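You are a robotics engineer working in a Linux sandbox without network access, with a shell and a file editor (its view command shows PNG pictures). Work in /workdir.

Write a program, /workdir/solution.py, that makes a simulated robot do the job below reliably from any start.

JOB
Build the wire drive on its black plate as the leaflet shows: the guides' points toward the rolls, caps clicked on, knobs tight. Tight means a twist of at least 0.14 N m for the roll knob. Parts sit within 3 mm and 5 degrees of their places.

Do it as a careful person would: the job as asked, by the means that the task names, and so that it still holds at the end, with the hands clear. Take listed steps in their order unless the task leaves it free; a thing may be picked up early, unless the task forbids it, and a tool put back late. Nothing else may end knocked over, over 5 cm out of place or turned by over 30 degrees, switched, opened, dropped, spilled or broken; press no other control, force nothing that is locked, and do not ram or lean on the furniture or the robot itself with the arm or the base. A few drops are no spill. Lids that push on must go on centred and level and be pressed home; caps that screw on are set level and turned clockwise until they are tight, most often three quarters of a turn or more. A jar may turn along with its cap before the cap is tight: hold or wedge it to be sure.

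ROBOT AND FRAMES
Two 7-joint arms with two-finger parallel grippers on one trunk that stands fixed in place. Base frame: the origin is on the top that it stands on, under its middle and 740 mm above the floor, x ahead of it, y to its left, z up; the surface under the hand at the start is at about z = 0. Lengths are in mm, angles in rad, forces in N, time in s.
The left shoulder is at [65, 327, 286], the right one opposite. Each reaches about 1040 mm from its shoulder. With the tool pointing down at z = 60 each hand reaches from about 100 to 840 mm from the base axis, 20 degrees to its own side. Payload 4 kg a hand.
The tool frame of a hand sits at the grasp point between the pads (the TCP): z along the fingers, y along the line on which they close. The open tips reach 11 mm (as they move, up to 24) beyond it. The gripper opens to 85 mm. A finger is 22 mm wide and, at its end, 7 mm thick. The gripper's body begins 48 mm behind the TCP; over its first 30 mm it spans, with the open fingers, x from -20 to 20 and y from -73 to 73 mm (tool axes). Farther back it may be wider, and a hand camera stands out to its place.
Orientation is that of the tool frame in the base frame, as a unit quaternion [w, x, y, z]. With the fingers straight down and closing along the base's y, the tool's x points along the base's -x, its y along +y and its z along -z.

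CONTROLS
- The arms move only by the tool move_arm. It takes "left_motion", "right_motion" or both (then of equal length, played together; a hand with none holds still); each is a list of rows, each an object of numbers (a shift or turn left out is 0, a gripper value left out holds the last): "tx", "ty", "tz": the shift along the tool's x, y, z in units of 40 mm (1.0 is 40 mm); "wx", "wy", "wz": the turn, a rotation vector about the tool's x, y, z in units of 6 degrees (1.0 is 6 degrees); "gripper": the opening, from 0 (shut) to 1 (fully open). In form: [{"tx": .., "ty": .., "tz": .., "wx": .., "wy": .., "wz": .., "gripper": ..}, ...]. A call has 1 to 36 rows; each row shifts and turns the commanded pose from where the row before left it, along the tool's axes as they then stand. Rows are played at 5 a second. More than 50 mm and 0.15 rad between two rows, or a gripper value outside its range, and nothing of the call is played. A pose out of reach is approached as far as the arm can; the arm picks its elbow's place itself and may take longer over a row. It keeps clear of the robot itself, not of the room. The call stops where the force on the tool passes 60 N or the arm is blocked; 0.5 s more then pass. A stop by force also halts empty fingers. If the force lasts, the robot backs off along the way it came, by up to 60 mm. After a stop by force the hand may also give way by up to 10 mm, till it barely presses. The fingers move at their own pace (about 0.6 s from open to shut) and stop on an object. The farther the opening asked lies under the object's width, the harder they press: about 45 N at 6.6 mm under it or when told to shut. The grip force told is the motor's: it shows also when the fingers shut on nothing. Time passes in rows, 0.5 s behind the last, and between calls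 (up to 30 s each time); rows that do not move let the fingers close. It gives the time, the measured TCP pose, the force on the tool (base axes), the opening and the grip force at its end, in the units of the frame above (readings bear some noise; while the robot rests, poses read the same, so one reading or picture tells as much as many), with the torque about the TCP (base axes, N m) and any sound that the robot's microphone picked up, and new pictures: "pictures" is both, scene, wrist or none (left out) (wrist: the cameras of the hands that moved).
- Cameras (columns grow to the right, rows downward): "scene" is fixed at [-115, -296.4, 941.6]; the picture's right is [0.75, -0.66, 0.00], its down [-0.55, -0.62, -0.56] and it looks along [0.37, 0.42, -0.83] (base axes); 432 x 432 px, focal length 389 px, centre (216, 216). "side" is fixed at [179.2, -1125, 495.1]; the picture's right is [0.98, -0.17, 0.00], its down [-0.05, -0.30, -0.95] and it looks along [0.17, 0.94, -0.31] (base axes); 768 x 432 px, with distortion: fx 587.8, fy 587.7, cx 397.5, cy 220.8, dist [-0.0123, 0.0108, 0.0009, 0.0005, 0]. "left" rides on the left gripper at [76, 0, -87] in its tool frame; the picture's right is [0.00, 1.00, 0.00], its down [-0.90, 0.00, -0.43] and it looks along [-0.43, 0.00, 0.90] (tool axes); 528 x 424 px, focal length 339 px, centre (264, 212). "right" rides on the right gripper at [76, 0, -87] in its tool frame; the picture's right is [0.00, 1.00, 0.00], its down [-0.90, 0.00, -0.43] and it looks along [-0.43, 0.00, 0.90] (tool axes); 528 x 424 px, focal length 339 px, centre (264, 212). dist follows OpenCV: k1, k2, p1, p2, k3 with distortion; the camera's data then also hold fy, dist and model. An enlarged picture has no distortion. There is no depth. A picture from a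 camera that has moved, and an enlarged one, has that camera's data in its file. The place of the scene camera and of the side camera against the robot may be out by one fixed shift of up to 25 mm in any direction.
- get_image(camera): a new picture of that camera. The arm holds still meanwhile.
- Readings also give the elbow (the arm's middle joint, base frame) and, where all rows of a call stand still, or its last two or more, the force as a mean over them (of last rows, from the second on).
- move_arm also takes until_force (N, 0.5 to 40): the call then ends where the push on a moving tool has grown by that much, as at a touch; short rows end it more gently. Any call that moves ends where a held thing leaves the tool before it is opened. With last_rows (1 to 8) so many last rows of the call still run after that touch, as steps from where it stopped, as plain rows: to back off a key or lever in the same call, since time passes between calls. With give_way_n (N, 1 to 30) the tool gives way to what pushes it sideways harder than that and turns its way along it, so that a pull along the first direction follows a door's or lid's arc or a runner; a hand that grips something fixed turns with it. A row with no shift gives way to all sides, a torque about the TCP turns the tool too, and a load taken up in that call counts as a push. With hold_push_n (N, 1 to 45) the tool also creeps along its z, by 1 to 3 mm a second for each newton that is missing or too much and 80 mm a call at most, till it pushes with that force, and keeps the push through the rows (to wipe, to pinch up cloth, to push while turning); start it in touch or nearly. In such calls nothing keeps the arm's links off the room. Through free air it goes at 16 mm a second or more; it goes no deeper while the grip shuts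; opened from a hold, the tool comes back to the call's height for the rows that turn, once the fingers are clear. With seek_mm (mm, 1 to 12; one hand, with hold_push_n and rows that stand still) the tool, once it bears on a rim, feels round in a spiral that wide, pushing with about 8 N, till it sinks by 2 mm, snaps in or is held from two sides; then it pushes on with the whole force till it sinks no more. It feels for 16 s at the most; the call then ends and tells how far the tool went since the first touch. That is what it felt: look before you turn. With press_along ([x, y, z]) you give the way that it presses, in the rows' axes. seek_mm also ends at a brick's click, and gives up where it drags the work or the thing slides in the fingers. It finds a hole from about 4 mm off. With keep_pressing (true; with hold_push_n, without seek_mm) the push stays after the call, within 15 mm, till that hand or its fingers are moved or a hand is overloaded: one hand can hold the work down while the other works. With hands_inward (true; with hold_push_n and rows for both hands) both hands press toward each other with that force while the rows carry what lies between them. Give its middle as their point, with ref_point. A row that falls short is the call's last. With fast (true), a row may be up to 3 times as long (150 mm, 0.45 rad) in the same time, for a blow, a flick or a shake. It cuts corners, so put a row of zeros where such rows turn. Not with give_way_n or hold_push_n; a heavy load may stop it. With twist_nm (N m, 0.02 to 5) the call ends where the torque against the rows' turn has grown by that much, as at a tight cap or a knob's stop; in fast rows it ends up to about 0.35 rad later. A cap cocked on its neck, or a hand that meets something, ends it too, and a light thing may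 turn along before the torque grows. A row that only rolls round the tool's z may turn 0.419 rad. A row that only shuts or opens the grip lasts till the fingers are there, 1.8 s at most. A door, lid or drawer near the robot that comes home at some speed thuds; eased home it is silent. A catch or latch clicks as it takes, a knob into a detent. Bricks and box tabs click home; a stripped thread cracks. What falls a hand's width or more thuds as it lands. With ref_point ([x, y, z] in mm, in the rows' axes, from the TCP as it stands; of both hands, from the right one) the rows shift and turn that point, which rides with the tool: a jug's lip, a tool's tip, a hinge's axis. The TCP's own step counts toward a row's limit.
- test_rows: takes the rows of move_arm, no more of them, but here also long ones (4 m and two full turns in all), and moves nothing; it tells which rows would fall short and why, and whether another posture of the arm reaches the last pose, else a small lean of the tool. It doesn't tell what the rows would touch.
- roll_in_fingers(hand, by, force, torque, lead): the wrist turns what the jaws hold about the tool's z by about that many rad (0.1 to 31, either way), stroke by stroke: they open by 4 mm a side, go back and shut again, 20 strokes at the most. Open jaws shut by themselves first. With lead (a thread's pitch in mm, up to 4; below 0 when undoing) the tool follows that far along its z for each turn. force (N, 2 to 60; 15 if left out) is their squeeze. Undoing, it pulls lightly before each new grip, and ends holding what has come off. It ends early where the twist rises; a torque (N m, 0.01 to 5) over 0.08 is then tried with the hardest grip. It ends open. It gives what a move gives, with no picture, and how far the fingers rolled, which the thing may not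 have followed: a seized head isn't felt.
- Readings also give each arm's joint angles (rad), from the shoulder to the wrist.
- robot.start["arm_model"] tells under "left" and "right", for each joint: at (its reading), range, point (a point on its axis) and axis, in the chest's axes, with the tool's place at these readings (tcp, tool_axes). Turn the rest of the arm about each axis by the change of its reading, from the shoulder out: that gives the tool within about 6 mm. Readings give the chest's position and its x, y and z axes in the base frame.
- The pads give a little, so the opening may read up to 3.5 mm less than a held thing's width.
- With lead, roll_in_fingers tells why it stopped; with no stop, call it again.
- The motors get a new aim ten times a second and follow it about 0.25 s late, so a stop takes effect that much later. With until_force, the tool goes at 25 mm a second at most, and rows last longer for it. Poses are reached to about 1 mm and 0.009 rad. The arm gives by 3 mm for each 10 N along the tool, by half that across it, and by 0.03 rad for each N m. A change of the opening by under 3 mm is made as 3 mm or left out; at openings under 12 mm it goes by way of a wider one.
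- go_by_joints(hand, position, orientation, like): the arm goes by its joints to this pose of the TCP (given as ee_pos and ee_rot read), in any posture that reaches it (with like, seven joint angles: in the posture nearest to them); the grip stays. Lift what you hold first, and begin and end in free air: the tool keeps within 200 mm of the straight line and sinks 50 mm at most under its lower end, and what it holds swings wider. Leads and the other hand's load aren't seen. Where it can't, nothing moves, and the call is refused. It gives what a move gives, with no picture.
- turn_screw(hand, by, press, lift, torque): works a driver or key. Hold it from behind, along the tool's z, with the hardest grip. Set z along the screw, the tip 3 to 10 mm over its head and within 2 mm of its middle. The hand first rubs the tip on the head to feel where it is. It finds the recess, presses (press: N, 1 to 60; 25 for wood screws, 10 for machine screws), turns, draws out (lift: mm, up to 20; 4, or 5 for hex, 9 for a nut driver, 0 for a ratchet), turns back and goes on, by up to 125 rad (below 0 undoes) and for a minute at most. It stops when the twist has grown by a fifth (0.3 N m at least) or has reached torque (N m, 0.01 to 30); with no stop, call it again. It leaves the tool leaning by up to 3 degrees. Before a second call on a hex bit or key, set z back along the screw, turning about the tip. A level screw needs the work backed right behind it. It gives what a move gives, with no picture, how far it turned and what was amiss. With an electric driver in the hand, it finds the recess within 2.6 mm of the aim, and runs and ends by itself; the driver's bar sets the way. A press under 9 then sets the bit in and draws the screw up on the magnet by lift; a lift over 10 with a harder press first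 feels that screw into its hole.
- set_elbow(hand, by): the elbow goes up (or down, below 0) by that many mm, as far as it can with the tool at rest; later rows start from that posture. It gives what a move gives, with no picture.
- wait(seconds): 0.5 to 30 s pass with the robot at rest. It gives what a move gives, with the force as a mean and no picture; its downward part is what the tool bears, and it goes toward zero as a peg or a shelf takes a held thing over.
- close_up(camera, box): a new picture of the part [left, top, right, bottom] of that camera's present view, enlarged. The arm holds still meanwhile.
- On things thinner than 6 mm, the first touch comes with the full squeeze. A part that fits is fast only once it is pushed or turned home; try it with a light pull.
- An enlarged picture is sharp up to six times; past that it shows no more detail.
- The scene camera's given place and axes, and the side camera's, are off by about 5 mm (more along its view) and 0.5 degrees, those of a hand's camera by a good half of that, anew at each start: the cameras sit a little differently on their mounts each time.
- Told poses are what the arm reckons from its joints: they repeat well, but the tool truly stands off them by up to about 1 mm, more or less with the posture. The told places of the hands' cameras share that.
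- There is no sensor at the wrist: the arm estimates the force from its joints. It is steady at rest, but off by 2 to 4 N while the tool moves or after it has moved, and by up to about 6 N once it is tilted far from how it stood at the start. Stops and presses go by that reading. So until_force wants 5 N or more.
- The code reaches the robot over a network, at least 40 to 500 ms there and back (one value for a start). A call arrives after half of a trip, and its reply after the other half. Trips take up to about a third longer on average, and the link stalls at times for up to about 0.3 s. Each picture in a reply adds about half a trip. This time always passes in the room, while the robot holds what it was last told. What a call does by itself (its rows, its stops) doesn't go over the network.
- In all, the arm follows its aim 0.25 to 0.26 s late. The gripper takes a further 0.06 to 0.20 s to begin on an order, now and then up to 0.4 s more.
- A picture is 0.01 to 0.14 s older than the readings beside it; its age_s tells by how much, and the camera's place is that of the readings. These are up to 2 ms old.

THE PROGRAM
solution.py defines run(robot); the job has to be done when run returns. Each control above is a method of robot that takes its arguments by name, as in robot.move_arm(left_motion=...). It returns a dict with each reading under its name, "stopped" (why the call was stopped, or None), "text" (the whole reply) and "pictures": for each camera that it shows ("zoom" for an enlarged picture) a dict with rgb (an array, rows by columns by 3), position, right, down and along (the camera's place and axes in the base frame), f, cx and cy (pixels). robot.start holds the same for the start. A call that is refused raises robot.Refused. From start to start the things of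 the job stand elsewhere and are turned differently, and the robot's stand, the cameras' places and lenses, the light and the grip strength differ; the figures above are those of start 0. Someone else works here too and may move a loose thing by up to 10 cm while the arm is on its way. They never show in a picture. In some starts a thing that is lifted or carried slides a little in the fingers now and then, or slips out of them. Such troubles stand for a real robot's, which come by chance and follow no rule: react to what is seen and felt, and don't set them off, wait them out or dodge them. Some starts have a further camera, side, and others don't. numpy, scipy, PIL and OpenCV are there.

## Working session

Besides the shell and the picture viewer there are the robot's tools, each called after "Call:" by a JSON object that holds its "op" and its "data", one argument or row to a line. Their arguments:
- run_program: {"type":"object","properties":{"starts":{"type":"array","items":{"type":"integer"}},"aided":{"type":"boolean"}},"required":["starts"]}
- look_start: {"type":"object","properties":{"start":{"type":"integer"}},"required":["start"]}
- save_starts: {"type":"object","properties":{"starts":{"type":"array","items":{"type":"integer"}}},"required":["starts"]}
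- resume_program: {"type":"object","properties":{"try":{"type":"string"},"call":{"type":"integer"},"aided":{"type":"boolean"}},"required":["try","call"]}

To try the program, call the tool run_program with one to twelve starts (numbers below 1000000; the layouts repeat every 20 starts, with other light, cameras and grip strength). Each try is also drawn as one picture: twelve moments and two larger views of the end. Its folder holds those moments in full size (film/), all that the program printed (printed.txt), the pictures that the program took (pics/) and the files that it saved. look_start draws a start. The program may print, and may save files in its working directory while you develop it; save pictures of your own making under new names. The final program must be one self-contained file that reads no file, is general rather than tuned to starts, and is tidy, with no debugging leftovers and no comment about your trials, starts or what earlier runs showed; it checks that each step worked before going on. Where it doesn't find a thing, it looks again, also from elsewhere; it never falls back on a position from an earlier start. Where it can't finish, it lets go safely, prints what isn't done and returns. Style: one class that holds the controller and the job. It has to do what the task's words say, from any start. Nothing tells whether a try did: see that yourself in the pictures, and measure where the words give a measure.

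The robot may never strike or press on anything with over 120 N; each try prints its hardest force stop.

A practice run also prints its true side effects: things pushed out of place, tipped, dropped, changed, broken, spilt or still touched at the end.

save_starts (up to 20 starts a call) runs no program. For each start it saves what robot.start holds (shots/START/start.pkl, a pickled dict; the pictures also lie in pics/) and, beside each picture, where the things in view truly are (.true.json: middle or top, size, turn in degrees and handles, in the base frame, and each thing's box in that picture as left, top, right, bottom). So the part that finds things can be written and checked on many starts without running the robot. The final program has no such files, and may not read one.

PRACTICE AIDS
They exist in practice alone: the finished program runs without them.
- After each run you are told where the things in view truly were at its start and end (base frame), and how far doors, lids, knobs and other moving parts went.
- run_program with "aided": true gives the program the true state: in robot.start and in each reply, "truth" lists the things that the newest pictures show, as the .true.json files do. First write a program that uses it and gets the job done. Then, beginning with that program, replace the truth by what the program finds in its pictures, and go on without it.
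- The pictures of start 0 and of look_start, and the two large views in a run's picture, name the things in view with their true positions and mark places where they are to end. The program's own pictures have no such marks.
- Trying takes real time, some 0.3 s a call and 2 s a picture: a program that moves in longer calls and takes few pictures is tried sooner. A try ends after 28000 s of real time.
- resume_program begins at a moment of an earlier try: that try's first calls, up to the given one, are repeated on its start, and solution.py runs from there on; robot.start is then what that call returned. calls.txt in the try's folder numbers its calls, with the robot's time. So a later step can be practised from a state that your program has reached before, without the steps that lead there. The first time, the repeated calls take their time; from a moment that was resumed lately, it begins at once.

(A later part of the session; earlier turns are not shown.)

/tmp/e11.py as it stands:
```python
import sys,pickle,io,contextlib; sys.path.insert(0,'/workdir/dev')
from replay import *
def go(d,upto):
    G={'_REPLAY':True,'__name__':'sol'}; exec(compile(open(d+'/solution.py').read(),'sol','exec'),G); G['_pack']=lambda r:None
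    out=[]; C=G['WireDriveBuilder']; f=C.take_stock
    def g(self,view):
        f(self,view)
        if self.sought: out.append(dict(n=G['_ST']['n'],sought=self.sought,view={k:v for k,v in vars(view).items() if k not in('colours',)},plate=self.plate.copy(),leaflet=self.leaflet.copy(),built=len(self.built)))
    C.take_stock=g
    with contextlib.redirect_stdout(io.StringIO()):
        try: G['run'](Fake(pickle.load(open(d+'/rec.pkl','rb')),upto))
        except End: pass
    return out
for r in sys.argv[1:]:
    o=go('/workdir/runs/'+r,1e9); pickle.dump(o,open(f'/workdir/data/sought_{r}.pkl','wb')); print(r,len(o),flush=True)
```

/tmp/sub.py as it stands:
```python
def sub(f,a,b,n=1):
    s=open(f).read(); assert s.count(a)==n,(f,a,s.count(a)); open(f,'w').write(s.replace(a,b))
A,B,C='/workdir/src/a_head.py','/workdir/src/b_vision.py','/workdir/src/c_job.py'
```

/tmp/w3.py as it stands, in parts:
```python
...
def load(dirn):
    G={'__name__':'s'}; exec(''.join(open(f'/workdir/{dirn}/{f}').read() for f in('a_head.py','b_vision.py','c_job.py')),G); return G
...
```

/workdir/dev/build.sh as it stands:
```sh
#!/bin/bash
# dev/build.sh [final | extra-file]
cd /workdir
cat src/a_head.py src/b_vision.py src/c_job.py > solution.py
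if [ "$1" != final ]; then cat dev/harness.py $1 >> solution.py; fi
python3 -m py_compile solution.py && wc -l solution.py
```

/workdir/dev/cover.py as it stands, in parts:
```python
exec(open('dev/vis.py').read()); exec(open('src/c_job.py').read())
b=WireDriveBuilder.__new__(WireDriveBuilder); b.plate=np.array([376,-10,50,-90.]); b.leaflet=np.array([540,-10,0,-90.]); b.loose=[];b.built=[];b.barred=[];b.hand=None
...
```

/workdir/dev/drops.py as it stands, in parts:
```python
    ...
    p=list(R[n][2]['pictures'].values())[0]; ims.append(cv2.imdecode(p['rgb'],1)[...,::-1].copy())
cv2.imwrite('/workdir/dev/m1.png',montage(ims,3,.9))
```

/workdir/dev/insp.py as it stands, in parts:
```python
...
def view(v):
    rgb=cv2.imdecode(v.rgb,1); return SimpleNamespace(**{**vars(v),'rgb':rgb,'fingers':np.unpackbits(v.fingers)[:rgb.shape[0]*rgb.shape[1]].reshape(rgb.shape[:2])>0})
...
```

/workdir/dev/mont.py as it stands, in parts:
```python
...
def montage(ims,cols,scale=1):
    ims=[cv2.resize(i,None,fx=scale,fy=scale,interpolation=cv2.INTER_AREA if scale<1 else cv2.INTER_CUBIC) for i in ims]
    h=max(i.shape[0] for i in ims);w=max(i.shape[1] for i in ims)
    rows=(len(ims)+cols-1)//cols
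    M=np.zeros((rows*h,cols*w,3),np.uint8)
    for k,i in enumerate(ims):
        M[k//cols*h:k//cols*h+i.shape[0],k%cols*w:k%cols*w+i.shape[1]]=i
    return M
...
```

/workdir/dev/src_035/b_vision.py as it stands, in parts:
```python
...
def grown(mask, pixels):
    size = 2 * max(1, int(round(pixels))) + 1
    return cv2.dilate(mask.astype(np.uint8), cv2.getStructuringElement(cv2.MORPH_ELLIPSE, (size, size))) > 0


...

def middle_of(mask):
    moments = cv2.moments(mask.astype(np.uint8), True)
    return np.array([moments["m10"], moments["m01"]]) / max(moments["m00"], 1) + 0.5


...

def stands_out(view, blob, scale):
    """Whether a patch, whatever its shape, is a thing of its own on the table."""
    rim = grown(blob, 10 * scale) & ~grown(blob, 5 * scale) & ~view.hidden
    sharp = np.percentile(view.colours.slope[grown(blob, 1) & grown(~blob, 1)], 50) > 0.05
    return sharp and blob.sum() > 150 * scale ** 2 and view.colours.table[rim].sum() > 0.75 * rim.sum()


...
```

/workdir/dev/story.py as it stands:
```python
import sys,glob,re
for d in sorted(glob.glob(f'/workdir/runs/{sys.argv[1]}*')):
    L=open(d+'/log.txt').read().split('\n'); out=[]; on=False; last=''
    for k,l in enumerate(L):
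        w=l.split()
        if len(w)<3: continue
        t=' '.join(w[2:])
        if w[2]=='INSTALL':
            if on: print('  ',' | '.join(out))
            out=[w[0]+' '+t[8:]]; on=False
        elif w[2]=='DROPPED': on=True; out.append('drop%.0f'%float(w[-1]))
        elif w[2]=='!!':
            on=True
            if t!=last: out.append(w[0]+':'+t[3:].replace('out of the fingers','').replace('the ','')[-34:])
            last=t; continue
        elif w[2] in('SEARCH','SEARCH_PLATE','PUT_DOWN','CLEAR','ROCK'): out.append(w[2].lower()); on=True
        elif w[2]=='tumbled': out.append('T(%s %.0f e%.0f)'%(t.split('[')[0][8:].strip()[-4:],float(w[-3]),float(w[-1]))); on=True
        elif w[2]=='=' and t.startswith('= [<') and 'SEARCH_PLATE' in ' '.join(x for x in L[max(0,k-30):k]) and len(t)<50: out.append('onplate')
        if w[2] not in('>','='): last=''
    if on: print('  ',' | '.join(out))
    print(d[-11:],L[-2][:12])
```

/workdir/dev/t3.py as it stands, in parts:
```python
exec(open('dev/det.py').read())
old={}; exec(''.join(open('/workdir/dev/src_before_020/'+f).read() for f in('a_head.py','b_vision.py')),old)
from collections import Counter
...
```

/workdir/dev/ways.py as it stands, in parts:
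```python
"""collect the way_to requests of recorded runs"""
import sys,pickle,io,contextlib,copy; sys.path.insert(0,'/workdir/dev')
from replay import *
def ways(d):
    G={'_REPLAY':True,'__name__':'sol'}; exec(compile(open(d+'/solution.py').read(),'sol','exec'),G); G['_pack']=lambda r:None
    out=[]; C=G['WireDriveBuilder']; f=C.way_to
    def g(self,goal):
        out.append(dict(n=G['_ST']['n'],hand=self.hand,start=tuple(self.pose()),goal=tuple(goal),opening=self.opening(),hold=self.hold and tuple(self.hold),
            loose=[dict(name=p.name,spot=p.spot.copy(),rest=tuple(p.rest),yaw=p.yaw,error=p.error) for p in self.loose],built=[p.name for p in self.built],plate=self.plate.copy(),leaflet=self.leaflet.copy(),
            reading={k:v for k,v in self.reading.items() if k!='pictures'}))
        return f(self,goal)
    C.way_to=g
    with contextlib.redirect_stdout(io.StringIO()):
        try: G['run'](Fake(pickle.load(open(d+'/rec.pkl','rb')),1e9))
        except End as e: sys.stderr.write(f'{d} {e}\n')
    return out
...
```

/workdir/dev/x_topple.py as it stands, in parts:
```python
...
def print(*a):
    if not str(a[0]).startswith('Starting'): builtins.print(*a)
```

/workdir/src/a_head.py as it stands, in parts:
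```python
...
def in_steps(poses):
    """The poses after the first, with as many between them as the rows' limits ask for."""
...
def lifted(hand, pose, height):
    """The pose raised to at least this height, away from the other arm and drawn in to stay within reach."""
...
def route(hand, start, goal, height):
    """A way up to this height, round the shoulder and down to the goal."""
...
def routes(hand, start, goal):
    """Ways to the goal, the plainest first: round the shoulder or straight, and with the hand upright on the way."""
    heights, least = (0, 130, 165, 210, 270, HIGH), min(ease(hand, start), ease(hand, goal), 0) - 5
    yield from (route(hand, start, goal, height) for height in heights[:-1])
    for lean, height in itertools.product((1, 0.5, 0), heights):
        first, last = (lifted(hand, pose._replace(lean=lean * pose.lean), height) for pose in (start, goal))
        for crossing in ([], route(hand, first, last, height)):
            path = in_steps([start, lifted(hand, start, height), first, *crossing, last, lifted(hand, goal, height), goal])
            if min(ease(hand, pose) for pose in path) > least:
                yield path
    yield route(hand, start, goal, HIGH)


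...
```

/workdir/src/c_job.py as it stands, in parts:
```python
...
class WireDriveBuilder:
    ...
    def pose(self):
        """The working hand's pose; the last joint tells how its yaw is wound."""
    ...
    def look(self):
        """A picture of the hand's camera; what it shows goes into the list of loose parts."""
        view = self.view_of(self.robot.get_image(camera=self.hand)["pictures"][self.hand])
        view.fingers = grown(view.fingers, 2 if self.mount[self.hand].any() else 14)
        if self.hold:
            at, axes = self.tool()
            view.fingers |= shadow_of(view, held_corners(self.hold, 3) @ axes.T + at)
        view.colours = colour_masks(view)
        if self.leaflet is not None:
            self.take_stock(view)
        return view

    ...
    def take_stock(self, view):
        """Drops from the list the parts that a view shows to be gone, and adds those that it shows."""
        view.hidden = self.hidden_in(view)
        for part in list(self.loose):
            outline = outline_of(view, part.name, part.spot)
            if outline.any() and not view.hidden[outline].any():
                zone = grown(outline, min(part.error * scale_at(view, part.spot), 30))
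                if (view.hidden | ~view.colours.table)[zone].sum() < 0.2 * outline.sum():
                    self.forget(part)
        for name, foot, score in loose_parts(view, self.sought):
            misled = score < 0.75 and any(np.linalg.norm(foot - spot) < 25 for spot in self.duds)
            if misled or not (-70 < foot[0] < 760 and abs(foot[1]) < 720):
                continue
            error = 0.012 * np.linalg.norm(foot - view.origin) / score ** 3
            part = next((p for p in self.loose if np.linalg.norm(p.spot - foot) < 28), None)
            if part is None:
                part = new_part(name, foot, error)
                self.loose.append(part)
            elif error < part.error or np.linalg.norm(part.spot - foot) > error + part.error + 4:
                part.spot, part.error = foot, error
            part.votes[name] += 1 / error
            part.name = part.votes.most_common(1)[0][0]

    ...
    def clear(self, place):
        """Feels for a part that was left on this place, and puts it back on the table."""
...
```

```bash
cd /workdir; export OMP_NUM_THREADS=1 OPENBLAS_NUM_THREADS=1
(timeout 575 python3 /tmp/e11.py 035_start104 035_start98 035_start110 > /tmp/w1.txt 2>&1 &) ; timeout 575 python3 /tmp/e11.py 035_start109 035_start100 035_start97 > /tmp/w2.txt 2>&1; cat /tmp/w1.txt /tmp/w2.txt
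```

```text
031_start11 120
035_start96 65
035_start109 23
035_start100 17
035_start97 25
```

```bash
cd /workdir; sleep 120; cat /tmp/w1.txt; ps aux | grep -c "e11\|ways.py"; ls data/sought_*; cat > /tmp/e12.py <<'EOF'
import pickle,glob,sys,numpy as np,cv2
from types import SimpleNamespace as NS
sys.path.insert(0,'/workdir/dev'); sys.path.insert(0,'/workdir')
from mont import montage
from scipy import ndimage
G={'__name__':'s'}; exec(''.join(open(f'/workdir/src/{f}').read() for f in('a_head.py','b_vision.py','c_job.py')),G)
so=G['stands_out']; hits=[]
def spy(view,blob,scale):
    r=so(view,blob,scale)
    if r: hits.append((blob,scale))
    return r
G['stands_out']=spy; ims=[]; seen=set()
for f in sorted(glob.glob('/workdir/data/sought_*.pkl')):
    for w in pickle.load(open(f,'rb')):
        v=NS(**w['view']); v.colours=G['colour_masks'](v); hits.clear(); found=G['loose_parts'](v,w['sought'])
        for blob,scale in hits:
            m=G['middle_of'](blob); at=G['cast'](v,m,12)
            if not any(np.linalg.norm(at[:2]-x[1][:2])<1 and x[2]<.72 for x in found): continue
            th=ndimage.distance_transform_edt(blob).max()/scale
            lf=(np.r_[at[:2],0]-w['leaflet'][:3])@G['turned']('z',w['leaflet'][3]); pl=(np.r_[at[:2],50]-w['plate'][:3])@G['turned']('z',w['plate'][3])
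            touch=(G['grown'](blob,2)&v.hidden).sum()/max((G['grown'](blob,2)&~blob).sum(),1)
            print(len(ims),f[-12:-4],w['n'],w['sought'],at[:2].round(),'area',round(blob.sum()/scale**2),'thick',round(th,1),'touch',round(touch,2),'light',round(float(np.median(v.colours.light[blob])),2),'leaflet',lf[:2].round(),'plate',pl[:2].round())
            im=v.rgb.copy(); im[G['grown'](blob,1)&~blob]=(255,0,255); im=cv2.copyMakeBorder(im,50,50,50,50,0); c=m.astype(int)+50
            im=cv2.resize(im[c[1]-50:c[1]+50,c[0]-50:c[0]+50],(150,150))[...,::-1].copy(); cv2.putText(im,str(len(ims)),(2,14),0,.5,(0,255,0)); ims.append(im)
cv2.imwrite('/workdir/dev/m1.png',montage(ims,9,1))
EOF
python3 /tmp/e12.py
```

```text
035_start104 39
031_start11 120
035_start96 65
3
data/sought_035_start100.pkl
data/sought_035_start104.pkl
data/sought_035_start109.pkl
data/sought_035_start97.pkl
0 start100 204 grooved roll [442. -65.] area 599 thick 7.8 touch 0.0 light -0.75 leaflet [150. -69.] plate [156.  66.]
1 start100 219 grooved roll [445. -66.] area 647 thick 7.8 touch 0.0 light -0.76 leaflet [151. -66.] plate [157.  69.]
2 start100 223 grooved roll [445. -65.] area 780 thick 9.6 touch 0.0 light -0.69 leaflet [150. -66.] plate [155.  69.]
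3 start100 229 grooved roll [442. -70.] area 763 thick 10.4 touch 0.0 light -0.79 leaflet [155. -69.] plate [161.  66.]
4 start100 233 grooved roll [441. -65.] area 592 thick 9.0 touch 0.12 light -0.76 leaflet [150. -70.] plate [156.  65.]
5 start100 233 grooved roll [283.  34.] area 167 thick 3.4 touch 0.45 light -0.35 leaflet [  45. -225.] plate [ 56. -93.]
6 start104 92 roll gear [267. 111.] area 962 thick 9.4 touch 0.17 light -0.34 leaflet [-108. -269.] plate [-121. -110.]
7 start104 159 roll gear [-75. 193.] area 3473 thick 15.6 touch 0.57 light -0.56 leaflet [-198. -608.] plate [-202. -451.]
8 start104 159 roll gear [400. 127.] area 786 thick 10.4 touch 0.0 light 0.01 leaflet [-121. -135.] plate [-136.   24.]
9 start104 163 roll gear [398. 136.] area 555 thick 14.6 touch 0.23 light 0.03 leaflet [-131. -137.] plate [-146.   21.]
10 start104 166 roll gear [460. -45.] area 776 thick 9.5 touch 0.53 light -1.05 leaflet [ 52. -79.] plate [36. 84.]
11 start104 166 roll gear [ 537. -162.] area 344 thick 2.6 touch 0.49 light 0.22 leaflet [171.  -5.] plate [152. 161.]
12 start104 170 roll gear [459. -43.] area 766 thick 9.5 touch 0.75 light -1.06 leaflet [ 51. -80.] plate [34. 83.]
13 start104 174 roll gear [ 537. -163.] area 232 thick 2.6 touch 0.56 light 0.3 leaflet [172.  -5.] plate [154. 161.]
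14 start104 174 roll gear [535. -51.] area 514 thick 2.6 touch 0.53 light 0.24 leaflet [60. -4.] plate [ 42. 159.]
15 start104 179 roll gear [ 536. -118.] area 579 thick 2.0 touch 0.49 light 0.17 leaflet [127.  -5.] plate [109. 160.]
16 start104 179 roll gear [463. -39.] area 650 thick 8.2 touch 0.58 light -1.1 leaflet [ 47. -76.] plate [30. 86.]
17 start104 181 roll gear [ 537. -121.] area 210 thick 2.6 touch 0.56 light 0.29 leaflet [129.  -4.] plate [111. 160.]
18 start104 181 roll gear [534. -10.] area 434 thick 2.6 touch 0.52 light 0.27 leaflet [19. -4.] plate [  0. 158.]
19 start104 186 roll gear [ 536. -113.] area 683 thick 2.0 touch 0.49 light 0.25 leaflet [122.  -5.] plate [103. 160.]
20 start104 186 roll gear [391. 134.] area 473 thick 10.4 touch 0.5 light -0.34 leaflet [-128. -144.] plate [-143.   14.]
21 start104 188 roll gear [ 537. -120.] area 462 thick 2.6 touch 0.53 light 0.33 leaflet [129.  -4.] plate [111. 160.]
22 start104 188 roll gear [535. -10.] area 173 thick 2.0 touch 0.56 light 0.32 leaflet [19. -4.] plate [  1. 158.]
23 start104 188 roll gear [532. 102.] area 362 thick 2.0 touch 0.52 light 0.48 leaflet [-93.  -4.] plate [-111.  156.]
24 start104 188 roll gear [469.  13.] area 183 thick 3.7 touch 0.6 light -1.43 leaflet [ -5. -69.] plate [-22.  92.]
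25 start104 192 roll gear [ 538. -136.] area 603 thick 2.3 touch 0.48 light 0.22 leaflet [145.  -3.] plate [126. 162.]
26 start104 192 roll gear [461. -38.] area 259 thick 7.1 touch 0.72 light -1.06 leaflet [ 45. -78.] plate [28. 85.]
27 start104 194 roll gear [534.  -9.] area 399 thick 2.4 touch 0.53 light 0.12 leaflet [18. -4.] plate [ -0. 158.]
28 start104 194 roll gear [531. 191.] area 181 thick 2.0 touch 0.5 light 0.25 leaflet [-182.   -3.] plate [-200.  154.]
29 start104 194 roll gear [497. -48.] area 164 thick 8.5 touch 0.52 light -1.71 leaflet [ 56. -42.] plate [ 39. 121.]
30 start104 204 roll gear [459. -50.] area 333 thick 6.1 touch 0.55 light -1.01 leaflet [ 57. -80.] plate [41. 83.]
31 start104 211 roll gear [460. -52.] area 263 thick 6.1 touch 0.68 light -0.99 leaflet [ 59. -80.] plate [42. 83.]
32 start104 214 roll gear [ 543. -174.] area 438 thick 5.2 touch 0.53 light 0.27 leaflet [183.   1.] plate [165. 167.]
33 start104 214 roll gear [463. -45.] area 643 thick 8.5 touch 0.55 light -1.1 leaflet [ 52. -77.] plate [35. 86.]
34 start104 218 roll gear [460. -47.] area 569 thick 7.1 touch 0.58 light -1.04 leaflet [ 54. -80.] plate [38. 83.]
35 start104 225 roll gear [ 581. -224.] area 310 thick 2.0 touch 0.5 light 0.19 leaflet [234.  38.] plate [214. 205.]
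36 start104 225 roll gear [459. -44.] area 532 thick 7.3 touch 0.51 light -1.06 leaflet [ 51. -80.] plate [35. 83.]
37 start104 227 roll gear [ 541. -162.] area 241 thick 2.0 touch 0.47 light 0.28 leaflet [171.  -1.] plate [153. 165.]
38 start104 227 roll gear [ 692. -201.] area 172 thick 1.5 touch 0.49 light -0.44 leaflet [213. 150.] plate [191. 316.]
39 start104 232 roll gear [464. -47.] area 711 thick 10.1 touch 0.54 light -1.04 leaflet [ 54. -75.] plate [37. 88.]
40 start104 246 roll gear [394. 123.] area 579 thick 9.3 touch 0.13 light -0.06 leaflet [-118. -141.] plate [-133.   17.]
41 start104 249 roll gear [157. 270.] area 872 thick 11.6 touch 0.25 light -0.23 leaflet [-270. -375.] plate [-279. -220.]
42 start104 253 roll gear [140. 267.] area 408 thick 6.1 touch 0.19 light -0.46 leaflet [-267. -392.] plate [-276. -237.]
43 start104 303 roll gear [205. 109.] area 782 thick 12.0 touch 0.0 light -0.41 leaflet [-108. -331.] plate [-118. -172.]
44 start104 316 roll gear [394. 130.] area 369 thick 10.1 touch 0.16 light -0.03 leaflet [-125. -141.] plate [-140.   18.]
45 start104 351 roll gear [-83.  75.] area 2169 thick 31.2 touch 0.69 light -0.57 leaflet [ -80. -619.] plate [ -84. -459.]
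46 start109 136 roll gear [680. 218.] area 1350 thick 14.9 touch 0.14 light -0.61 leaflet [-233.  104.] plate [-229.  304.]
47 start109 177 roll gear [450. 356.] area 210 thick 8.3 touch 0.23 light 0.44 leaflet [-365. -130.] plate [-366.   73.]
48 start109 183 roll gear [440. 354.] area 246 thick 7.3 touch 0.0 light 0.46 leaflet [-363. -140.] plate [-364.   64.]
49 _start97 169 roll gear [365. -44.] area 1317 thick 11.8 touch 0.54 light -1.09 leaflet [ 18. -95.] plate [34. 89.]
50 _start97 177 roll gear [361. -47.] area 975 thick 8.8 touch 0.53 light -1.08 leaflet [  21. -100.] plate [37. 84.]
```

View /workdir/dev/m1.png

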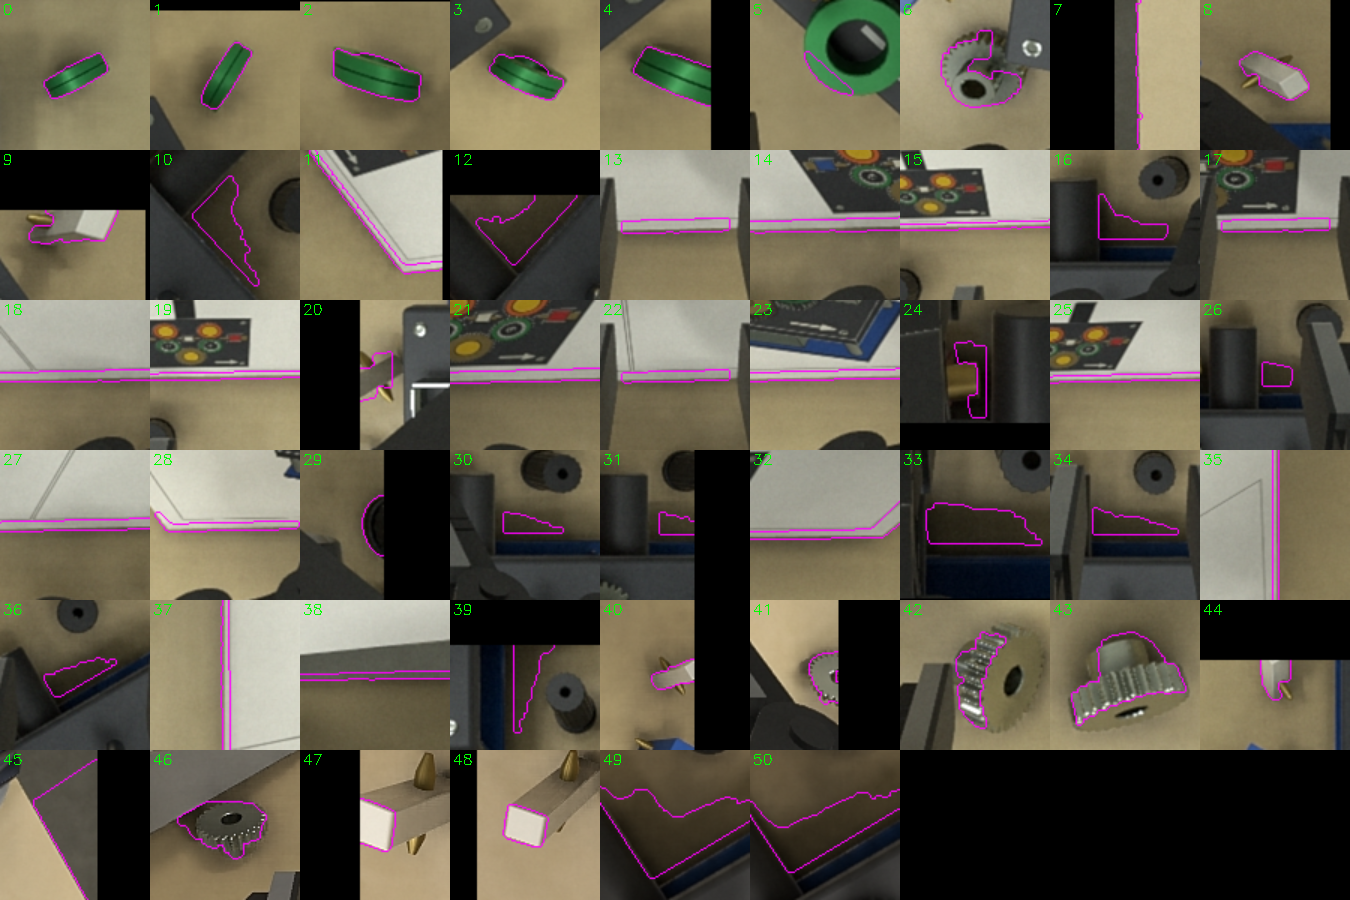

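```bash
cd /workdir; sed -i "s|print(len(ims),f\[-12:-4\].*|b=G['grown'](blob,1)\&G['grown'](~blob,1)\&~G['grown'](v.hidden,2); print(len(ims),w['sought'][:6],'thick',round(th,1),'touch',round(touch,2),'slope',np.percentile(v.colours.slope[b],[25,50]).round(3))|" /tmp/e12.py; python3 /tmp/e12.py | awk '$0!~/thick [12]\./'
```

```text
0 groove thick 7.8 touch 0.0 slope [0.234 0.328]
1 groove thick 7.8 touch 0.0 slope [0.249 0.326]
2 groove thick 9.6 touch 0.0 slope [0.227 0.304]
3 groove thick 10.4 touch 0.0 slope [0.189 0.291]
4 groove thick 9.0 touch 0.12 slope [0.2   0.302]
5 groove thick 3.4 touch 0.45 slope [0.203 0.214]
6 roll g thick 9.4 touch 0.17 slope [0.061 0.139]
7 roll g thick 15.6 touch 0.57 slope [0.092 0.292]
8 roll g thick 10.4 touch 0.0 slope [0.157 0.254]
9 roll g thick 14.6 touch 0.23 slope [0.055 0.114]
10 roll g thick 9.5 touch 0.53 slope [0.041 0.055]
12 roll g thick 9.5 touch 0.75 slope [0.043 0.053]
16 roll g thick 8.2 touch 0.58 slope [0.066 0.089]
20 roll g thick 10.4 touch 0.5 slope [0.049 0.14 ]
24 roll g thick 3.7 touch 0.6 slope [0.083 0.331]
26 roll g thick 7.1 touch 0.72 slope [0.09  0.109]
29 roll g thick 8.5 touch 0.52 slope [0.454 0.643]
30 roll g thick 6.1 touch 0.55 slope [0.046 0.057]
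31 roll g thick 6.1 touch 0.68 slope [0.032 0.04 ]
32 roll g thick 5.2 touch 0.53 slope [0.213 0.311]
33 roll g thick 8.5 touch 0.55 slope [0.051 0.091]
34 roll g thick 7.1 touch 0.58 slope [0.046 0.066]
36 roll g thick 7.3 touch 0.51 slope [0.047 0.083]
39 roll g thick 10.1 touch 0.54 slope [0.043 0.064]
40 roll g thick 9.3 touch 0.13 slope [0.124 0.209]
41 roll g thick 11.6 touch 0.25 slope [0.123 0.189]
42 roll g thick 6.1 touch 0.19 slope [0.095 0.144]
43 roll g thick 12.0 touch 0.0 slope [0.087 0.142]
44 roll g thick 10.1 touch 0.16 slope [0.142 0.19 ]
45 roll g thick 31.2 touch 0.69 slope [0.1   0.254]
46 roll g thick 14.9 touch 0.14 slope [0.058 0.101]
47 roll g thick 8.3 touch 0.23 slope [0.092 0.19 ]
48 roll g thick 7.3 touch 0.0 slope [0.092 0.188]
49 roll g thick 11.8 touch 0.54 slope [0.029 0.044]
50 roll g thick 8.8 touch 0.53 slope [0.028 0.057]
51 outlet thick 10.1 touch 0.0 slope [0.226 0.258]
```

```bash
cd /workdir; cat > /tmp/ed3.py <<'EOF'
exec(open('/tmp/sub.py').read())
sub(B,'''    sharp = np.percentile(view.colours.slope[grown(blob, 1) & grown(~blob, 1)], 50) > 0.05
    return sharp and blob.sum() > 150 * scale ** 2 and view.colours.table[rim].sum() > 0.75 * rim.sum()''',
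'''    sharp = np.percentile(view.colours.slope[grown(blob, 1) & grown(~blob, 1)], 50) > 0.05
    apart = view.hidden[grown(blob, 2) & ~blob].mean() < 0.38 and view.colours.table[rim].sum() > 0.75 * rim.sum()
    return sharp and apart and blob.sum() > 150 * scale ** 2''')
EOF
python3 /tmp/ed3.py; python3 /tmp/e12.py; awk 'length>120{print FILENAME": "FNR": "length}' src/*; cat dev/x_topple.py; cat dev/x_recover.py
```

```text
0 groove thick 7.8 touch 0.0 slope [0.234 0.328]
1 groove thick 7.8 touch 0.0 slope [0.249 0.326]
2 groove thick 9.6 touch 0.0 slope [0.227 0.304]
3 groove thick 10.4 touch 0.0 slope [0.189 0.291]
4 groove thick 9.0 touch 0.12 slope [0.2   0.302]
5 roll g thick 9.4 touch 0.17 slope [0.061 0.139]
6 roll g thick 15.6 touch 0.57 slope [0.092 0.292]
7 roll g thick 10.4 touch 0.0 slope [0.157 0.254]
8 roll g thick 14.6 touch 0.23 slope [0.055 0.114]
9 roll g thick 10.4 touch 0.5 slope [0.049 0.14 ]
10 roll g thick 8.5 touch 0.52 slope [0.454 0.643]
11 roll g thick 9.3 touch 0.13 slope [0.124 0.209]
12 roll g thick 11.6 touch 0.25 slope [0.123 0.189]
13 roll g thick 6.1 touch 0.19 slope [0.095 0.144]
14 roll g thick 12.0 touch 0.0 slope [0.087 0.142]
15 roll g thick 10.1 touch 0.16 slope [0.142 0.19 ]
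16 roll g thick 31.2 touch 0.69 slope [0.1   0.254]
17 roll g thick 14.9 touch 0.14 slope [0.058 0.101]
18 roll g thick 8.3 touch 0.23 slope [0.092 0.19 ]
19 roll g thick 7.3 touch 0.0 slope [0.092 0.188]
20 outlet thick 10.1 touch 0.0 slope [0.226 0.258]
src/a_head.py: 293: 123
_grasp0 = WireDriveBuilder.grasp; _DONE = Counter(); _RNG = []
def _sab(self, grip):
    _grasp0(self, grip)
    name = grip.part.name
    if not _RNG: _RNG.append(np.random.default_rng(int(self.plate[0] * 100 + self.robot.start['right_ee_pos'][0] * 10) + _SEED))
    rng = _RNG[0]
    _DONE[name] += 1
    if _DONE[name] == 1:
        p = self.pose()
        q = p._replace(at=p.at + np.r_[rng.uniform(-10, 10, 2), -rng.uniform(0, 30)], lean=p.lean + rng.uniform(-14, 14))
        rows = self.rows(in_steps([p, q])) + [{'tz': 0}] * 3
        rows[-4]['gripper'] = (self.hold.width + 10) / 85
        self.play(rows)
        _log('DROPPED', name, 0.0)
        self.check_hold()
WireDriveBuilder.grasp = _sab
_SEED = 1
PLACES = PLACES[9:12] + PLACES[:9] + PLACES[12:]
def _main(b):
    b.survey()
    for place in PLACES[:3]:
        builtins.print(place.name, b.install(place))
    b.park()
_MAIN = '_main(b)'
import builtins
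def print(*a):
    if not str(a[0]).startswith('Starting'): builtins.print(*a)
def _let_fall(b, place, rng):
    path = b.way_to(raised(b.seats(place)[0], 58 - place.foot[2]))
    out = [(abs((p.at - b.plate[:3]) @ turned('z', b.plate[3])) - HOUSING[1])[:2].max() for p in path]
    over = [k for k, o in enumerate(out) if o < 25]
    k = over[min(int(rng.exponential(1.0)), len(over) - 1)]
    rows = b.rows(path) + [{'tz': 0}] * 2
    rows[k]['gripper'] = (b.hold.width + 10) / 85
    b.play(rows)
    _log('DROPPED', place.kind, out[k])
_line_up = WireDriveBuilder.line_up; _DONE = {}
def _sab(self, place):
    rng = _DONE.setdefault('rng', np.random.default_rng(int(self.plate[0] * 100 + self.robot.start['right_ee_pos'][0] * 10) + _SEED))
    if place not in _DONE:
        _DONE[place] = 1
        if rng.random() < _PROB and self.seats(place):
            _let_fall(self, place, rng); self.check_hold()
    return _line_up(self, place)
WireDriveBuilder.line_up = _sab
_SEED, _PROB = 6, 0.3
import builtins
def print(*a):
    if not str(a[0]).startswith('Starting'): builtins.print(*a)
```

```bash
cd /workdir; cat > /tmp/ed4.py <<'EOF'
exec(open('/tmp/sub.py').read())
sub(A,'''        first, last = (lifted(hand, pose._replace(lean=lean * pose.lean), height) for pose in (start, goal))
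        for crossing in ([], route(hand, first, last, height)):
            path = in_steps([start, lifted(hand, start, height), first, *crossing, last, lifted(hand, goal, height), goal])
''','''        up, down = (lifted(hand, pose, height) for pose in (start, goal))
        first, last = (lifted(hand, pose._replace(lean=share * pose.lean), height) for pose in (start, goal))
        for crossing in ([], route(hand, first, last, height)):
            path = in_steps([start, up, first, *crossing, last, down, goal])
''')
sub(A,'''    for lean, height in itertools.product((1, 0.5, 0), heights):''','''    for share, height in itertools.product((1, 0.5, 0), heights):''')
sub(A,'''"""Ways to the goal, the plainest first: round the shoulder or straight, and with the hand upright on the way."""''',
'''"""Ways to the goal, the plainest first: round the shoulder or straight, then with less lean on the way."""''')
EOF
python3 /tmp/ed4.py; dev/build.sh dev/x_topple.py
```

```text
1713 solution.py
```

Call:
{"op": "run_program", "data": {
  "starts": [7,10,19,1,2,3],
  "aided": true
}}

```text
start 7: the program ran to its end; ended at 397 s after 228 calls; force stops 0; side effects: none; picture: runs/036_start7/film.png
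truly, at the start (base frame, mm): drive gear middle [303.0, 230.0, 12.0], turned -67.0 degrees; roll gear middle [218.0, 206.0, 12.0], turned -78.0 degrees; grooved feed roll middle [373.0, -114.0, 7.0], turned 24.0 degrees; roll gear middle [424.0, 345.0, 12.0], turned 19.0 degrees; grooved feed roll middle [283.0, -93.0, 7.0], turned 156.0 degrees; roll gear middle [190.0, 422.0, 12.0], turned 141.0 degrees; plain feed roll middle [114.0, 38.0, 7.0], turned 1.0 degrees; roll gear middle [248.0, 334.0, 12.0], turned 133.0 degrees; plain feed roll middle [385.0, -283.0, 7.0], turned 98.0 degrees; inlet wire guide middle [141.0, 155.0, 21.0], turned -71.0 degrees; middle wire guide middle [183.0, 348.0, 21.0], turned -90.0 degrees; outlet wire guide middle [408.0, 72.0, 21.0], turned 74.0 degrees; roll knob middle [169.0, -135.0, 14.0], turned 50.0 degrees; roll knob middle [88.0, -56.0, 14.0], turned -128.0 degrees; axle cap middle [284.0, -158.0, 8.0], turned -168.0 degrees; axle cap middle [346.0, -402.0, 8.0], turned 55.0 degrees
truly, at the end (base frame, mm): drive gear middle [303.0, 230.0, 12.0], turned -67.0 degrees; roll gear middle [218.0, 206.0, 12.0], turned -78.0 degrees; grooved feed roll middle [373.0, -114.0, 7.0], turned 24.0 degrees; roll gear middle [424.0, 345.0, 12.0], turned 19.0 degrees; grooved feed roll middle [283.0, -93.0, 7.0], turned 156.0 degrees; roll gear middle [190.0, 422.0, 12.0], turned 141.0 degrees; plain feed roll middle [114.0, 38.0, 7.0], turned 1.0 degrees; roll gear middle [248.0, 334.0, 12.0], turned 133.0 degrees; plain feed roll middle [385.0, -283.0, 7.0], turned 98.0 degrees; inlet wire guide middle [294.0, 113.0, 71.0], turned -90.0 degrees; middle wire guide middle [294.0, 40.0, 71.0], turned -90.0 degrees; outlet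 wire guide middle [294.0, -33.0, 71.0], turned 90.0 degrees; roll knob middle [169.0, -135.0, 14.0], turned 50.0 degrees; roll knob middle [88.0, -56.0, 14.0], turned -128.0 degrees; axle cap middle [284.0, -158.0, 8.0], turned -168.0 degrees; axle cap middle [346.0, -402.0, 8.0], turned 55.0 degrees
inlet guide True
middle guide True
outlet guide True
calls 222 t 397.0 cpu 41 troubles []

start 10: the program ran to its end; ended at 724 s after 323 calls; force stops 0; side effects: none; picture: runs/036_start10/film.png
truly, at the start (base frame, mm): drive gear middle [343.0, 213.0, 12.0], turned -113.0 degrees; roll gear middle [171.0, 84.0, 12.0], turned -29.0 degrees; grooved feed roll middle [145.0, 7.0, 7.0], turned -77.0 degrees; roll gear middle [421.0, 283.0, 12.0], turned 176.0 degrees; grooved feed roll middle [233.0, -432.0, 7.0], turned 98.0 degrees; roll gear middle [422.0, 82.0, 12.0], turned -84.0 degrees; plain feed roll middle [153.0, -117.0, 7.0], turned -102.0 degrees; roll gear middle [265.0, 149.0, 12.0], turned -48.0 degrees; plain feed roll middle [52.0, -110.0, 7.0], turned -159.0 degrees; inlet wire guide middle [288.0, 285.0, 21.0], turned 141.0 degrees; middle wire guide middle [233.0, 367.0, 21.0], turned -31.0 degrees; outlet wire guide middle [161.0, 170.0, 21.0], turned -172.0 degrees; roll knob middle [408.0, -459.0, 14.0], turned 65.0 degrees; roll knob middle [204.0, 8.0, 14.0], turned 87.0 degrees; axle cap middle [251.0, -178.0, 8.0], turned 68.0 degrees; axle cap middle [164.0, -189.0, 8.0], turned -5.0 degrees
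truly, at the end (base frame, mm): drive gear middle [343.0, 213.0, 12.0], turned -114.0 degrees; roll gear middle [171.0, 84.0, 12.0], turned -29.0 degrees; grooved feed roll middle [145.0, 7.0, 7.0], turned -77.0 degrees; roll gear middle [421.0, 283.0, 12.0], turned 176.0 degrees; grooved feed roll middle [233.0, -432.0, 7.0], turned 98.0 degrees; roll gear middle [422.0, 82.0, 12.0], turned -84.0 degrees; plain feed roll middle [153.0, -117.0, 7.0], turned -102.0 degrees; roll gear middle [265.0, 149.0, 12.0], turned -48.0 degrees; plain feed roll middle [52.0, -110.0, 7.0], turned -159.0 degrees; inlet wire guide middle [344.0, 63.0, 71.0], turned -89.0 degrees; middle wire guide middle [344.0, -10.0, 71.0], turned 90.0 degrees; outlet wire guide middle [68.0, 285.0, 8.0], turned -159.0 degrees; roll knob middle [408.0, -459.0, 14.0], turned 65.0 degrees; roll knob middle [204.0, 8.0, 14.0], turned 87.0 degrees; axle cap middle [251.0, -178.0, 8.0], turned 68.0 degrees; axle cap middle [164.0, -189.0, 8.0], turned -5.0 degrees
inlet guide True
middle guide True
No outlet guide is to be seen within reach.
outlet guide False
calls 323 t 724.4 cpu 105 troubles []

start 19: the program ran to its end; ended at 644 s after 282 calls; force stops 0; side effects: none; picture: runs/036_start19/film.png
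truly, at the start (base frame, mm): drive gear middle [376.0, 247.0, 12.0], turned -107.0 degrees; roll gear middle [221.0, 244.0, 12.0], turned -43.0 degrees; grooved feed roll middle [155.0, -129.0, 7.0], turned -33.0 degrees; roll gear middle [253.0, 80.0, 12.0], turned -80.0 degrees; grooved feed roll middle [242.0, -539.0, 7.0], turned 40.0 degrees; roll gear middle [338.0, 63.0, 12.0], turned 85.0 degrees; plain feed roll middle [224.0, -323.0, 7.0], turned 118.0 degrees; roll gear middle [124.0, 89.0, 12.0], turned 40.0 degrees; plain feed roll middle [81.0, -82.0, 7.0], turned 124.0 degrees; inlet wire guide middle [133.0, 11.0, 21.0], turned -5.0 degrees; middle wire guide middle [270.0, 129.0, 21.0], turned 5.0 degrees; outlet wire guide middle [99.0, 188.0, 21.0], turned 80.0 degrees; roll knob middle [153.0, -387.0, 14.0], turned -43.0 degrees; roll knob middle [478.0, -416.0, 14.0], turned -38.0 degrees; axle cap middle [104.0, -204.0, 8.0], turned 25.0 degrees; axle cap middle [302.0, -409.0, 8.0], turned -2.0 degrees
truly, at the end (base frame, mm): drive gear middle [376.0, 247.0, 12.0], turned -107.0 degrees; roll gear middle [221.0, 244.0, 12.0], turned -43.0 degrees; grooved feed roll middle [155.0, -129.0, 7.0], turned -33.0 degrees; roll gear middle [253.0, 80.0, 12.0], turned -80.0 degrees; grooved feed roll middle [242.0, -539.0, 7.0], turned 40.0 degrees; roll gear middle [338.0, 63.0, 12.0], turned 85.0 degrees; plain feed roll middle [224.0, -323.0, 7.0], turned 118.0 degrees; roll gear middle [124.0, 89.0, 12.0], turned 40.0 degrees; plain feed roll middle [81.0, -82.0, 7.0], turned 124.0 degrees; inlet wire guide middle [294.0, -37.0, 71.0], turned -90.0 degrees; middle wire guide middle [294.0, -110.0, 71.0], turned 90.0 degrees; outlet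 wire guide middle [294.0, -183.0, 71.0], turned 90.0 degrees; roll knob middle [153.0, -387.0, 14.0], turned -43.0 degrees; roll knob middle [478.0, -416.0, 14.0], turned -38.0 degrees; axle cap middle [104.0, -204.0, 8.0], turned 25.0 degrees; axle cap middle [302.0, -409.0, 8.0], turned -2.0 degrees
inlet guide True
middle guide True
outlet guide True
calls 282 t 644.3 cpu 119 troubles []

start 1: the program ran to its end; ended at 443 s after 199 calls; force stops 0; side effects: none; picture: runs/036_start1/film.png
truly, at the start (base frame, mm): drive gear middle [375.0, 172.0, 12.0], turned -26.0 degrees; roll gear middle [156.0, 290.0, 12.0], turned 38.0 degrees; grooved feed roll middle [198.0, -281.0, 7.0], turned -40.0 degrees; roll gear middle [577.0, 263.0, 12.0], turned -74.0 degrees; grooved feed roll middle [460.0, -233.0, 7.0], turned -88.0 degrees; roll gear middle [468.0, 144.0, 12.0], turned -50.0 degrees; plain feed roll middle [510.0, -411.0, 7.0], turned -88.0 degrees; roll gear middle [165.0, -40.0, 12.0], turned -22.0 degrees; plain feed roll middle [394.0, -241.0, 7.0], turned -178.0 degrees; inlet wire guide middle [220.0, 402.0, 21.0], turned 166.0 degrees; middle wire guide middle [376.0, 397.0, 21.0], turned 77.0 degrees; outlet wire guide middle [267.0, 315.0, 21.0], turned 142.0 degrees; roll knob middle [264.0, 112.0, 14.0], turned 26.0 degrees; roll knob middle [461.0, 71.0, 14.0], turned 100.0 degrees; axle cap middle [303.0, -244.0, 8.0], turned -55.0 degrees; axle cap middle [301.0, -189.0, 8.0], turned -151.0 degrees
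truly, at the end (base frame, mm): drive gear middle [375.0, 172.0, 12.0], turned -26.0 degrees; roll gear middle [156.0, 290.0, 12.0], turned 38.0 degrees; grooved feed roll middle [198.0, -281.0, 7.0], turned -40.0 degrees; roll gear middle [577.0, 263.0, 12.0], turned -74.0 degrees; grooved feed roll middle [460.0, -233.0, 7.0], turned -88.0 degrees; roll gear middle [468.0, 144.0, 12.0], turned -50.0 degrees; plain feed roll middle [510.0, -411.0, 7.0], turned -88.0 degrees; roll gear middle [165.0, -40.0, 12.0], turned -22.0 degrees; plain feed roll middle [394.0, -241.0, 7.0], turned -178.0 degrees; inlet wire guide middle [394.0, 63.0, 71.0], turned -90.0 degrees; middle wire guide middle [394.0, -10.0, 71.0], turned 90.0 degrees; outlet wire guide middle [394.0, -83.0, 71.0], turned 90.0 degrees; roll knob middle [264.0, 112.0, 14.0], turned 26.0 degrees; roll knob middle [461.0, 71.0, 14.0], turned 100.0 degrees; axle cap middle [303.0, -244.0, 8.0], turned -55.0 degrees; axle cap middle [301.0, -189.0, 8.0], turned -151.0 degrees
inlet guide True
middle guide True
outlet guide True
calls 199 t 443.1 cpu 56 troubles []

start 2: the program ran to its end; ended at 711 s after 458 calls; force stops 0; side effects: none; picture: runs/036_start2/film.png
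truly, at the start (base frame, mm): drive gear middle [502.0, 17.0, 12.0], turned -125.0 degrees; roll gear middle [166.0, -52.0, 12.0], turned 129.0 degrees; grooved feed roll middle [284.0, -251.0, 7.0], turned -17.0 degrees; roll gear middle [360.0, 258.0, 12.0], turned 102.0 degrees; grooved feed roll middle [204.0, -322.0, 7.0], turned 21.0 degrees; roll gear middle [330.0, 162.0, 12.0], turned -95.0 degrees; plain feed roll middle [514.0, -134.0, 7.0], turned -179.0 degrees; roll gear middle [510.0, 110.0, 12.0], turned 133.0 degrees; plain feed roll middle [515.0, -389.0, 7.0], turned -53.0 degrees; inlet wire guide middle [562.0, 312.0, 21.0], turned -78.0 degrees; middle wire guide middle [430.0, 93.0, 21.0], turned -171.0 degrees; outlet wire guide middle [282.0, -13.0, 21.0], turned -154.0 degrees; roll knob middle [253.0, -74.0, 14.0], turned -142.0 degrees; roll knob middle [268.0, -318.0, 14.0], turned 89.0 degrees; axle cap middle [220.0, -174.0, 8.0], turned -23.0 degrees; axle cap middle [249.0, -388.0, 8.0], turned 108.0 degrees
truly, at the end (base frame, mm): drive gear middle [502.0, 17.0, 12.0], turned -125.0 degrees; roll gear middle [166.0, -52.0, 12.0], turned 129.0 degrees; grooved feed roll middle [284.0, -251.0, 7.0], turned -17.0 degrees; roll gear middle [360.0, 258.0, 12.0], turned 102.0 degrees; grooved feed roll middle [204.0, -322.0, 7.0], turned 21.0 degrees; roll gear middle [330.0, 162.0, 12.0], turned -95.0 degrees; plain feed roll middle [514.0, -134.0, 7.0], turned -179.0 degrees; roll gear middle [510.0, 110.0, 12.0], turned 133.0 degrees; plain feed roll middle [515.0, -389.0, 7.0], turned -53.0 degrees; inlet wire guide middle [394.0, -37.0, 71.0], turned -89.0 degrees; middle wire guide middle [394.0, -110.0, 71.0], turned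 90.0 degrees; outlet wire guide middle [162.0, 102.0, 21.0], turned 30.0 degrees; roll knob middle [253.0, -74.0, 14.0], turned -142.0 degrees; roll knob middle [268.0, -318.0, 14.0], turned 89.0 degrees; axle cap middle [220.0, -174.0, 8.0], turned -23.0 degrees; axle cap middle [249.0, -388.0, 8.0], turned 108.0 degrees
inlet guide True
middle guide True
outlet guide False
calls 458 t 710.9 cpu 72 troubles []

start 3: the program ran to its end; ended at 4741 s after 1820 calls; force stops 0; side effects: none; picture: runs/036_start3/film.png
truly, at the start (base frame, mm): drive gear middle [282.0, 385.0, 12.0], turned -28.0 degrees; roll gear middle [127.0, 84.0, 12.0], turned -65.0 degrees; grooved feed roll middle [187.0, -85.0, 7.0], turned 138.0 degrees; roll gear middle [282.0, 293.0, 12.0], turned 175.0 degrees; grooved feed roll middle [305.0, -238.0, 7.0], turned -121.0 degrees; roll gear middle [400.0, 398.0, 12.0], turned 40.0 degrees; plain feed roll middle [396.0, -207.0, 7.0], turned 164.0 degrees; roll gear middle [289.0, 528.0, 12.0], turned 120.0 degrees; plain feed roll middle [292.0, -72.0, 7.0], turned -167.0 degrees; inlet wire guide middle [168.0, 235.0, 21.0], turned -52.0 degrees; middle wire guide middle [472.0, 511.0, 21.0], turned 92.0 degrees; outlet wire guide middle [571.0, 435.0, 21.0], turned -35.0 degrees; roll knob middle [545.0, -245.0, 14.0], turned -124.0 degrees; roll knob middle [141.0, -160.0, 14.0], turned 86.0 degrees; axle cap middle [399.0, -43.0, 8.0], turned 24.0 degrees; axle cap middle [302.0, -172.0, 8.0], turned 129.0 degrees
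truly, at the end (base frame, mm): drive gear middle [282.0, 385.0, 12.0], turned -28.0 degrees; grooved feed roll middle [187.0, -85.0, 7.0], turned 138.0 degrees; roll gear middle [282.0, 293.0, 12.0], turned 175.0 degrees; grooved feed roll middle [305.0, -238.0, 7.0], turned -121.0 degrees; roll gear middle [400.0, 398.0, 12.0], turned 40.0 degrees; plain feed roll middle [396.0, -207.0, 7.0], turned 164.0 degrees; roll gear middle [289.0, 528.0, 12.0], turned 120.0 degrees; plain feed roll middle [292.0, -72.0, 7.0], turned -167.0 degrees; inlet wire guide middle [234.0, 115.0, 8.0], turned 64.0 degrees; middle wire guide middle [344.0, 90.0, 71.0], turned 90.0 degrees; outlet wire guide middle [344.0, 17.0, 71.0], turned 90.0 degrees; roll knob middle [545.0, -245.0, 14.0], turned -124.0 degrees; roll knob middle [141.0, -160.0, 14.0], turned 86.0 degrees; axle cap middle [399.0, -43.0, 8.0], turned 24.0 degrees; axle cap middle [302.0, -172.0, 8.0], turned 129.0 degrees; axle cap middle [423.0, -264.0, 8.0], turned 0.0 degrees
inlet guide False
middle guide True
outlet guide True
calls 1820 t 4740.8 cpu 1079 troubles []
```

```bash
cd /workdir; python3 dev/story.py 036 | cut -c1-1500; grep -c "other arm\|leant" runs/036*/log.txt
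```

```text
   51 inlet guide | drop0 | 62:inlet guide slipped  | put_down
   98 middle guide | drop0 | 111:middle guide slipped  | search_plate | search | put_down
   164 outlet guide | drop0 | 176:outlet guide slipped 
/036_start1  199  443.1 
   51 inlet guide | drop0 | 61:inlet guide slipped  | put_down
   105 middle guide | drop0 | 115:middle guide slipped  | put_down
   158 outlet guide | drop0 | 170:outlet guide slipped  | search_plate | search | search_plate | search_plate
036_start10  323  724.4 
   51 inlet guide | drop0 | 61:inlet guide slipped  | search_plate | put_down | put_down | 118:nlet guide isn't where it was seen | put_down
   157 middle guide | drop0 | 171:middle guide slipped 
   193 outlet guide | drop0 | 203:outlet guide slipped  | search_plate | search | put_down | put_down
036_start19  282  644.3 
   51 inlet guide | drop0 | 64:inlet guide slipped 
   86 middle guide | drop0 | 95:middle guide slipped  | put_down
   131 outlet guide | drop0 | 144:outlet guide slipped  | put_down | 173: can't reach place of outlet guide | put_down | 189: can't reach place of outlet guide | put_down | 205: can't reach place of outlet guide | put_down | 221: can't reach place of outlet guide | put_down | 237: can't reach place of outlet guide | put_down | 253: can't reach place of outlet guide | put_down | 270: can't reach place of outlet guide | put_down | 286: can't reach place of outlet guide | put_down | 302: can't reach place of outlet guide | put_down | 318: can't reach place of outlet guide | put_down | 334: can't reach place of outlet guide | put_down | 350: can't reach place of outlet guide | put_down | 366: can't reach place of outlet guide | put_down | 383: can't reach place of outlet guide | put_down | 399: can't reach place of outlet guide | put_down |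 415: can't reach place of outlet guide | put_down | 431: can't reach place of outlet guide | put_down | 447: can't reach place of outlet guide | put_down
/036_start2  458  710.9 
   51 inlet guide | drop0 | 62:inlet guide slipped  | 68:nlet guide isn't where it was seen | search_plate | search | search_plate | 160:nlet guide isn't where it was seen | search_plate | search | search_plate | 252:nlet guide isn't where it was seen | search_plate | search | search_plate | 344:nlet guide isn't where it was seen | search_plate | search | search_plate | 436:nlet guide isn't where it was seen | search_plate | search | search_plate | 528:nlet guide isn't where it was seen | search_plate | search | search_plate | 620:nlet guide isn't where it was seen | search_plate | search | search_plate | 712:nlet guide isn't where it was seen | search_plate | search | search_plate | 804:nlet guide isn't where it was seen | search_plate | search | search_plate | 896:nlet guide isn't where it was seen | search_plate | search | search_plate | 988:nlet guide isn't where it was seen | search_plate | search | search_plate | 1080:nlet guide isn't where it was seen | search_plate | search | search_plate | 1172:nlet guide isn't where it was seen | search_plate | search | search_plate | 1264:nlet guide isn't where it was seen | search_plate | search | search_plate | 1356:nlet guide isn't where it was seen | search_plate | search | search_plate | 1448:nlet guide isn't where it was seen | search_plate | search | search_plate | 1540:nlet guide isn't where it was seen | search_plate | search | search_plate | 1632:nlet guide isn't where it was seen | search_plate | search | search_plate | 
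   1737 middle guide | drop0 | 1750:middle guide slipped  | put_down
   1787 outlet guide | drop0 | 1797:outlet guide slipped 
/036_start3 1820 4740.8 
   51 inlet guide | drop0 | 62:inlet guide slipped  | 73:fingers missed inlet guide | put_down | 87:d can't get there with inlet guide | put_down | 92:d can't get there with inlet guide | put_down | 96:d can't get there with inlet guide | put_down
   126 middle guide | drop0 | 136:middle guide slipped  | put_down
   174 outlet guide | drop0 | 184:outlet guide slipped  | put_down
/036_start7  222  397.0 
runs/036_start1/log.txt:0
runs/036_start10/log.txt:0
runs/036_start19/log.txt:0
runs/036_start2/log.txt:0
runs/036_start3/log.txt:0
runs/036_start7/log.txt:0
```

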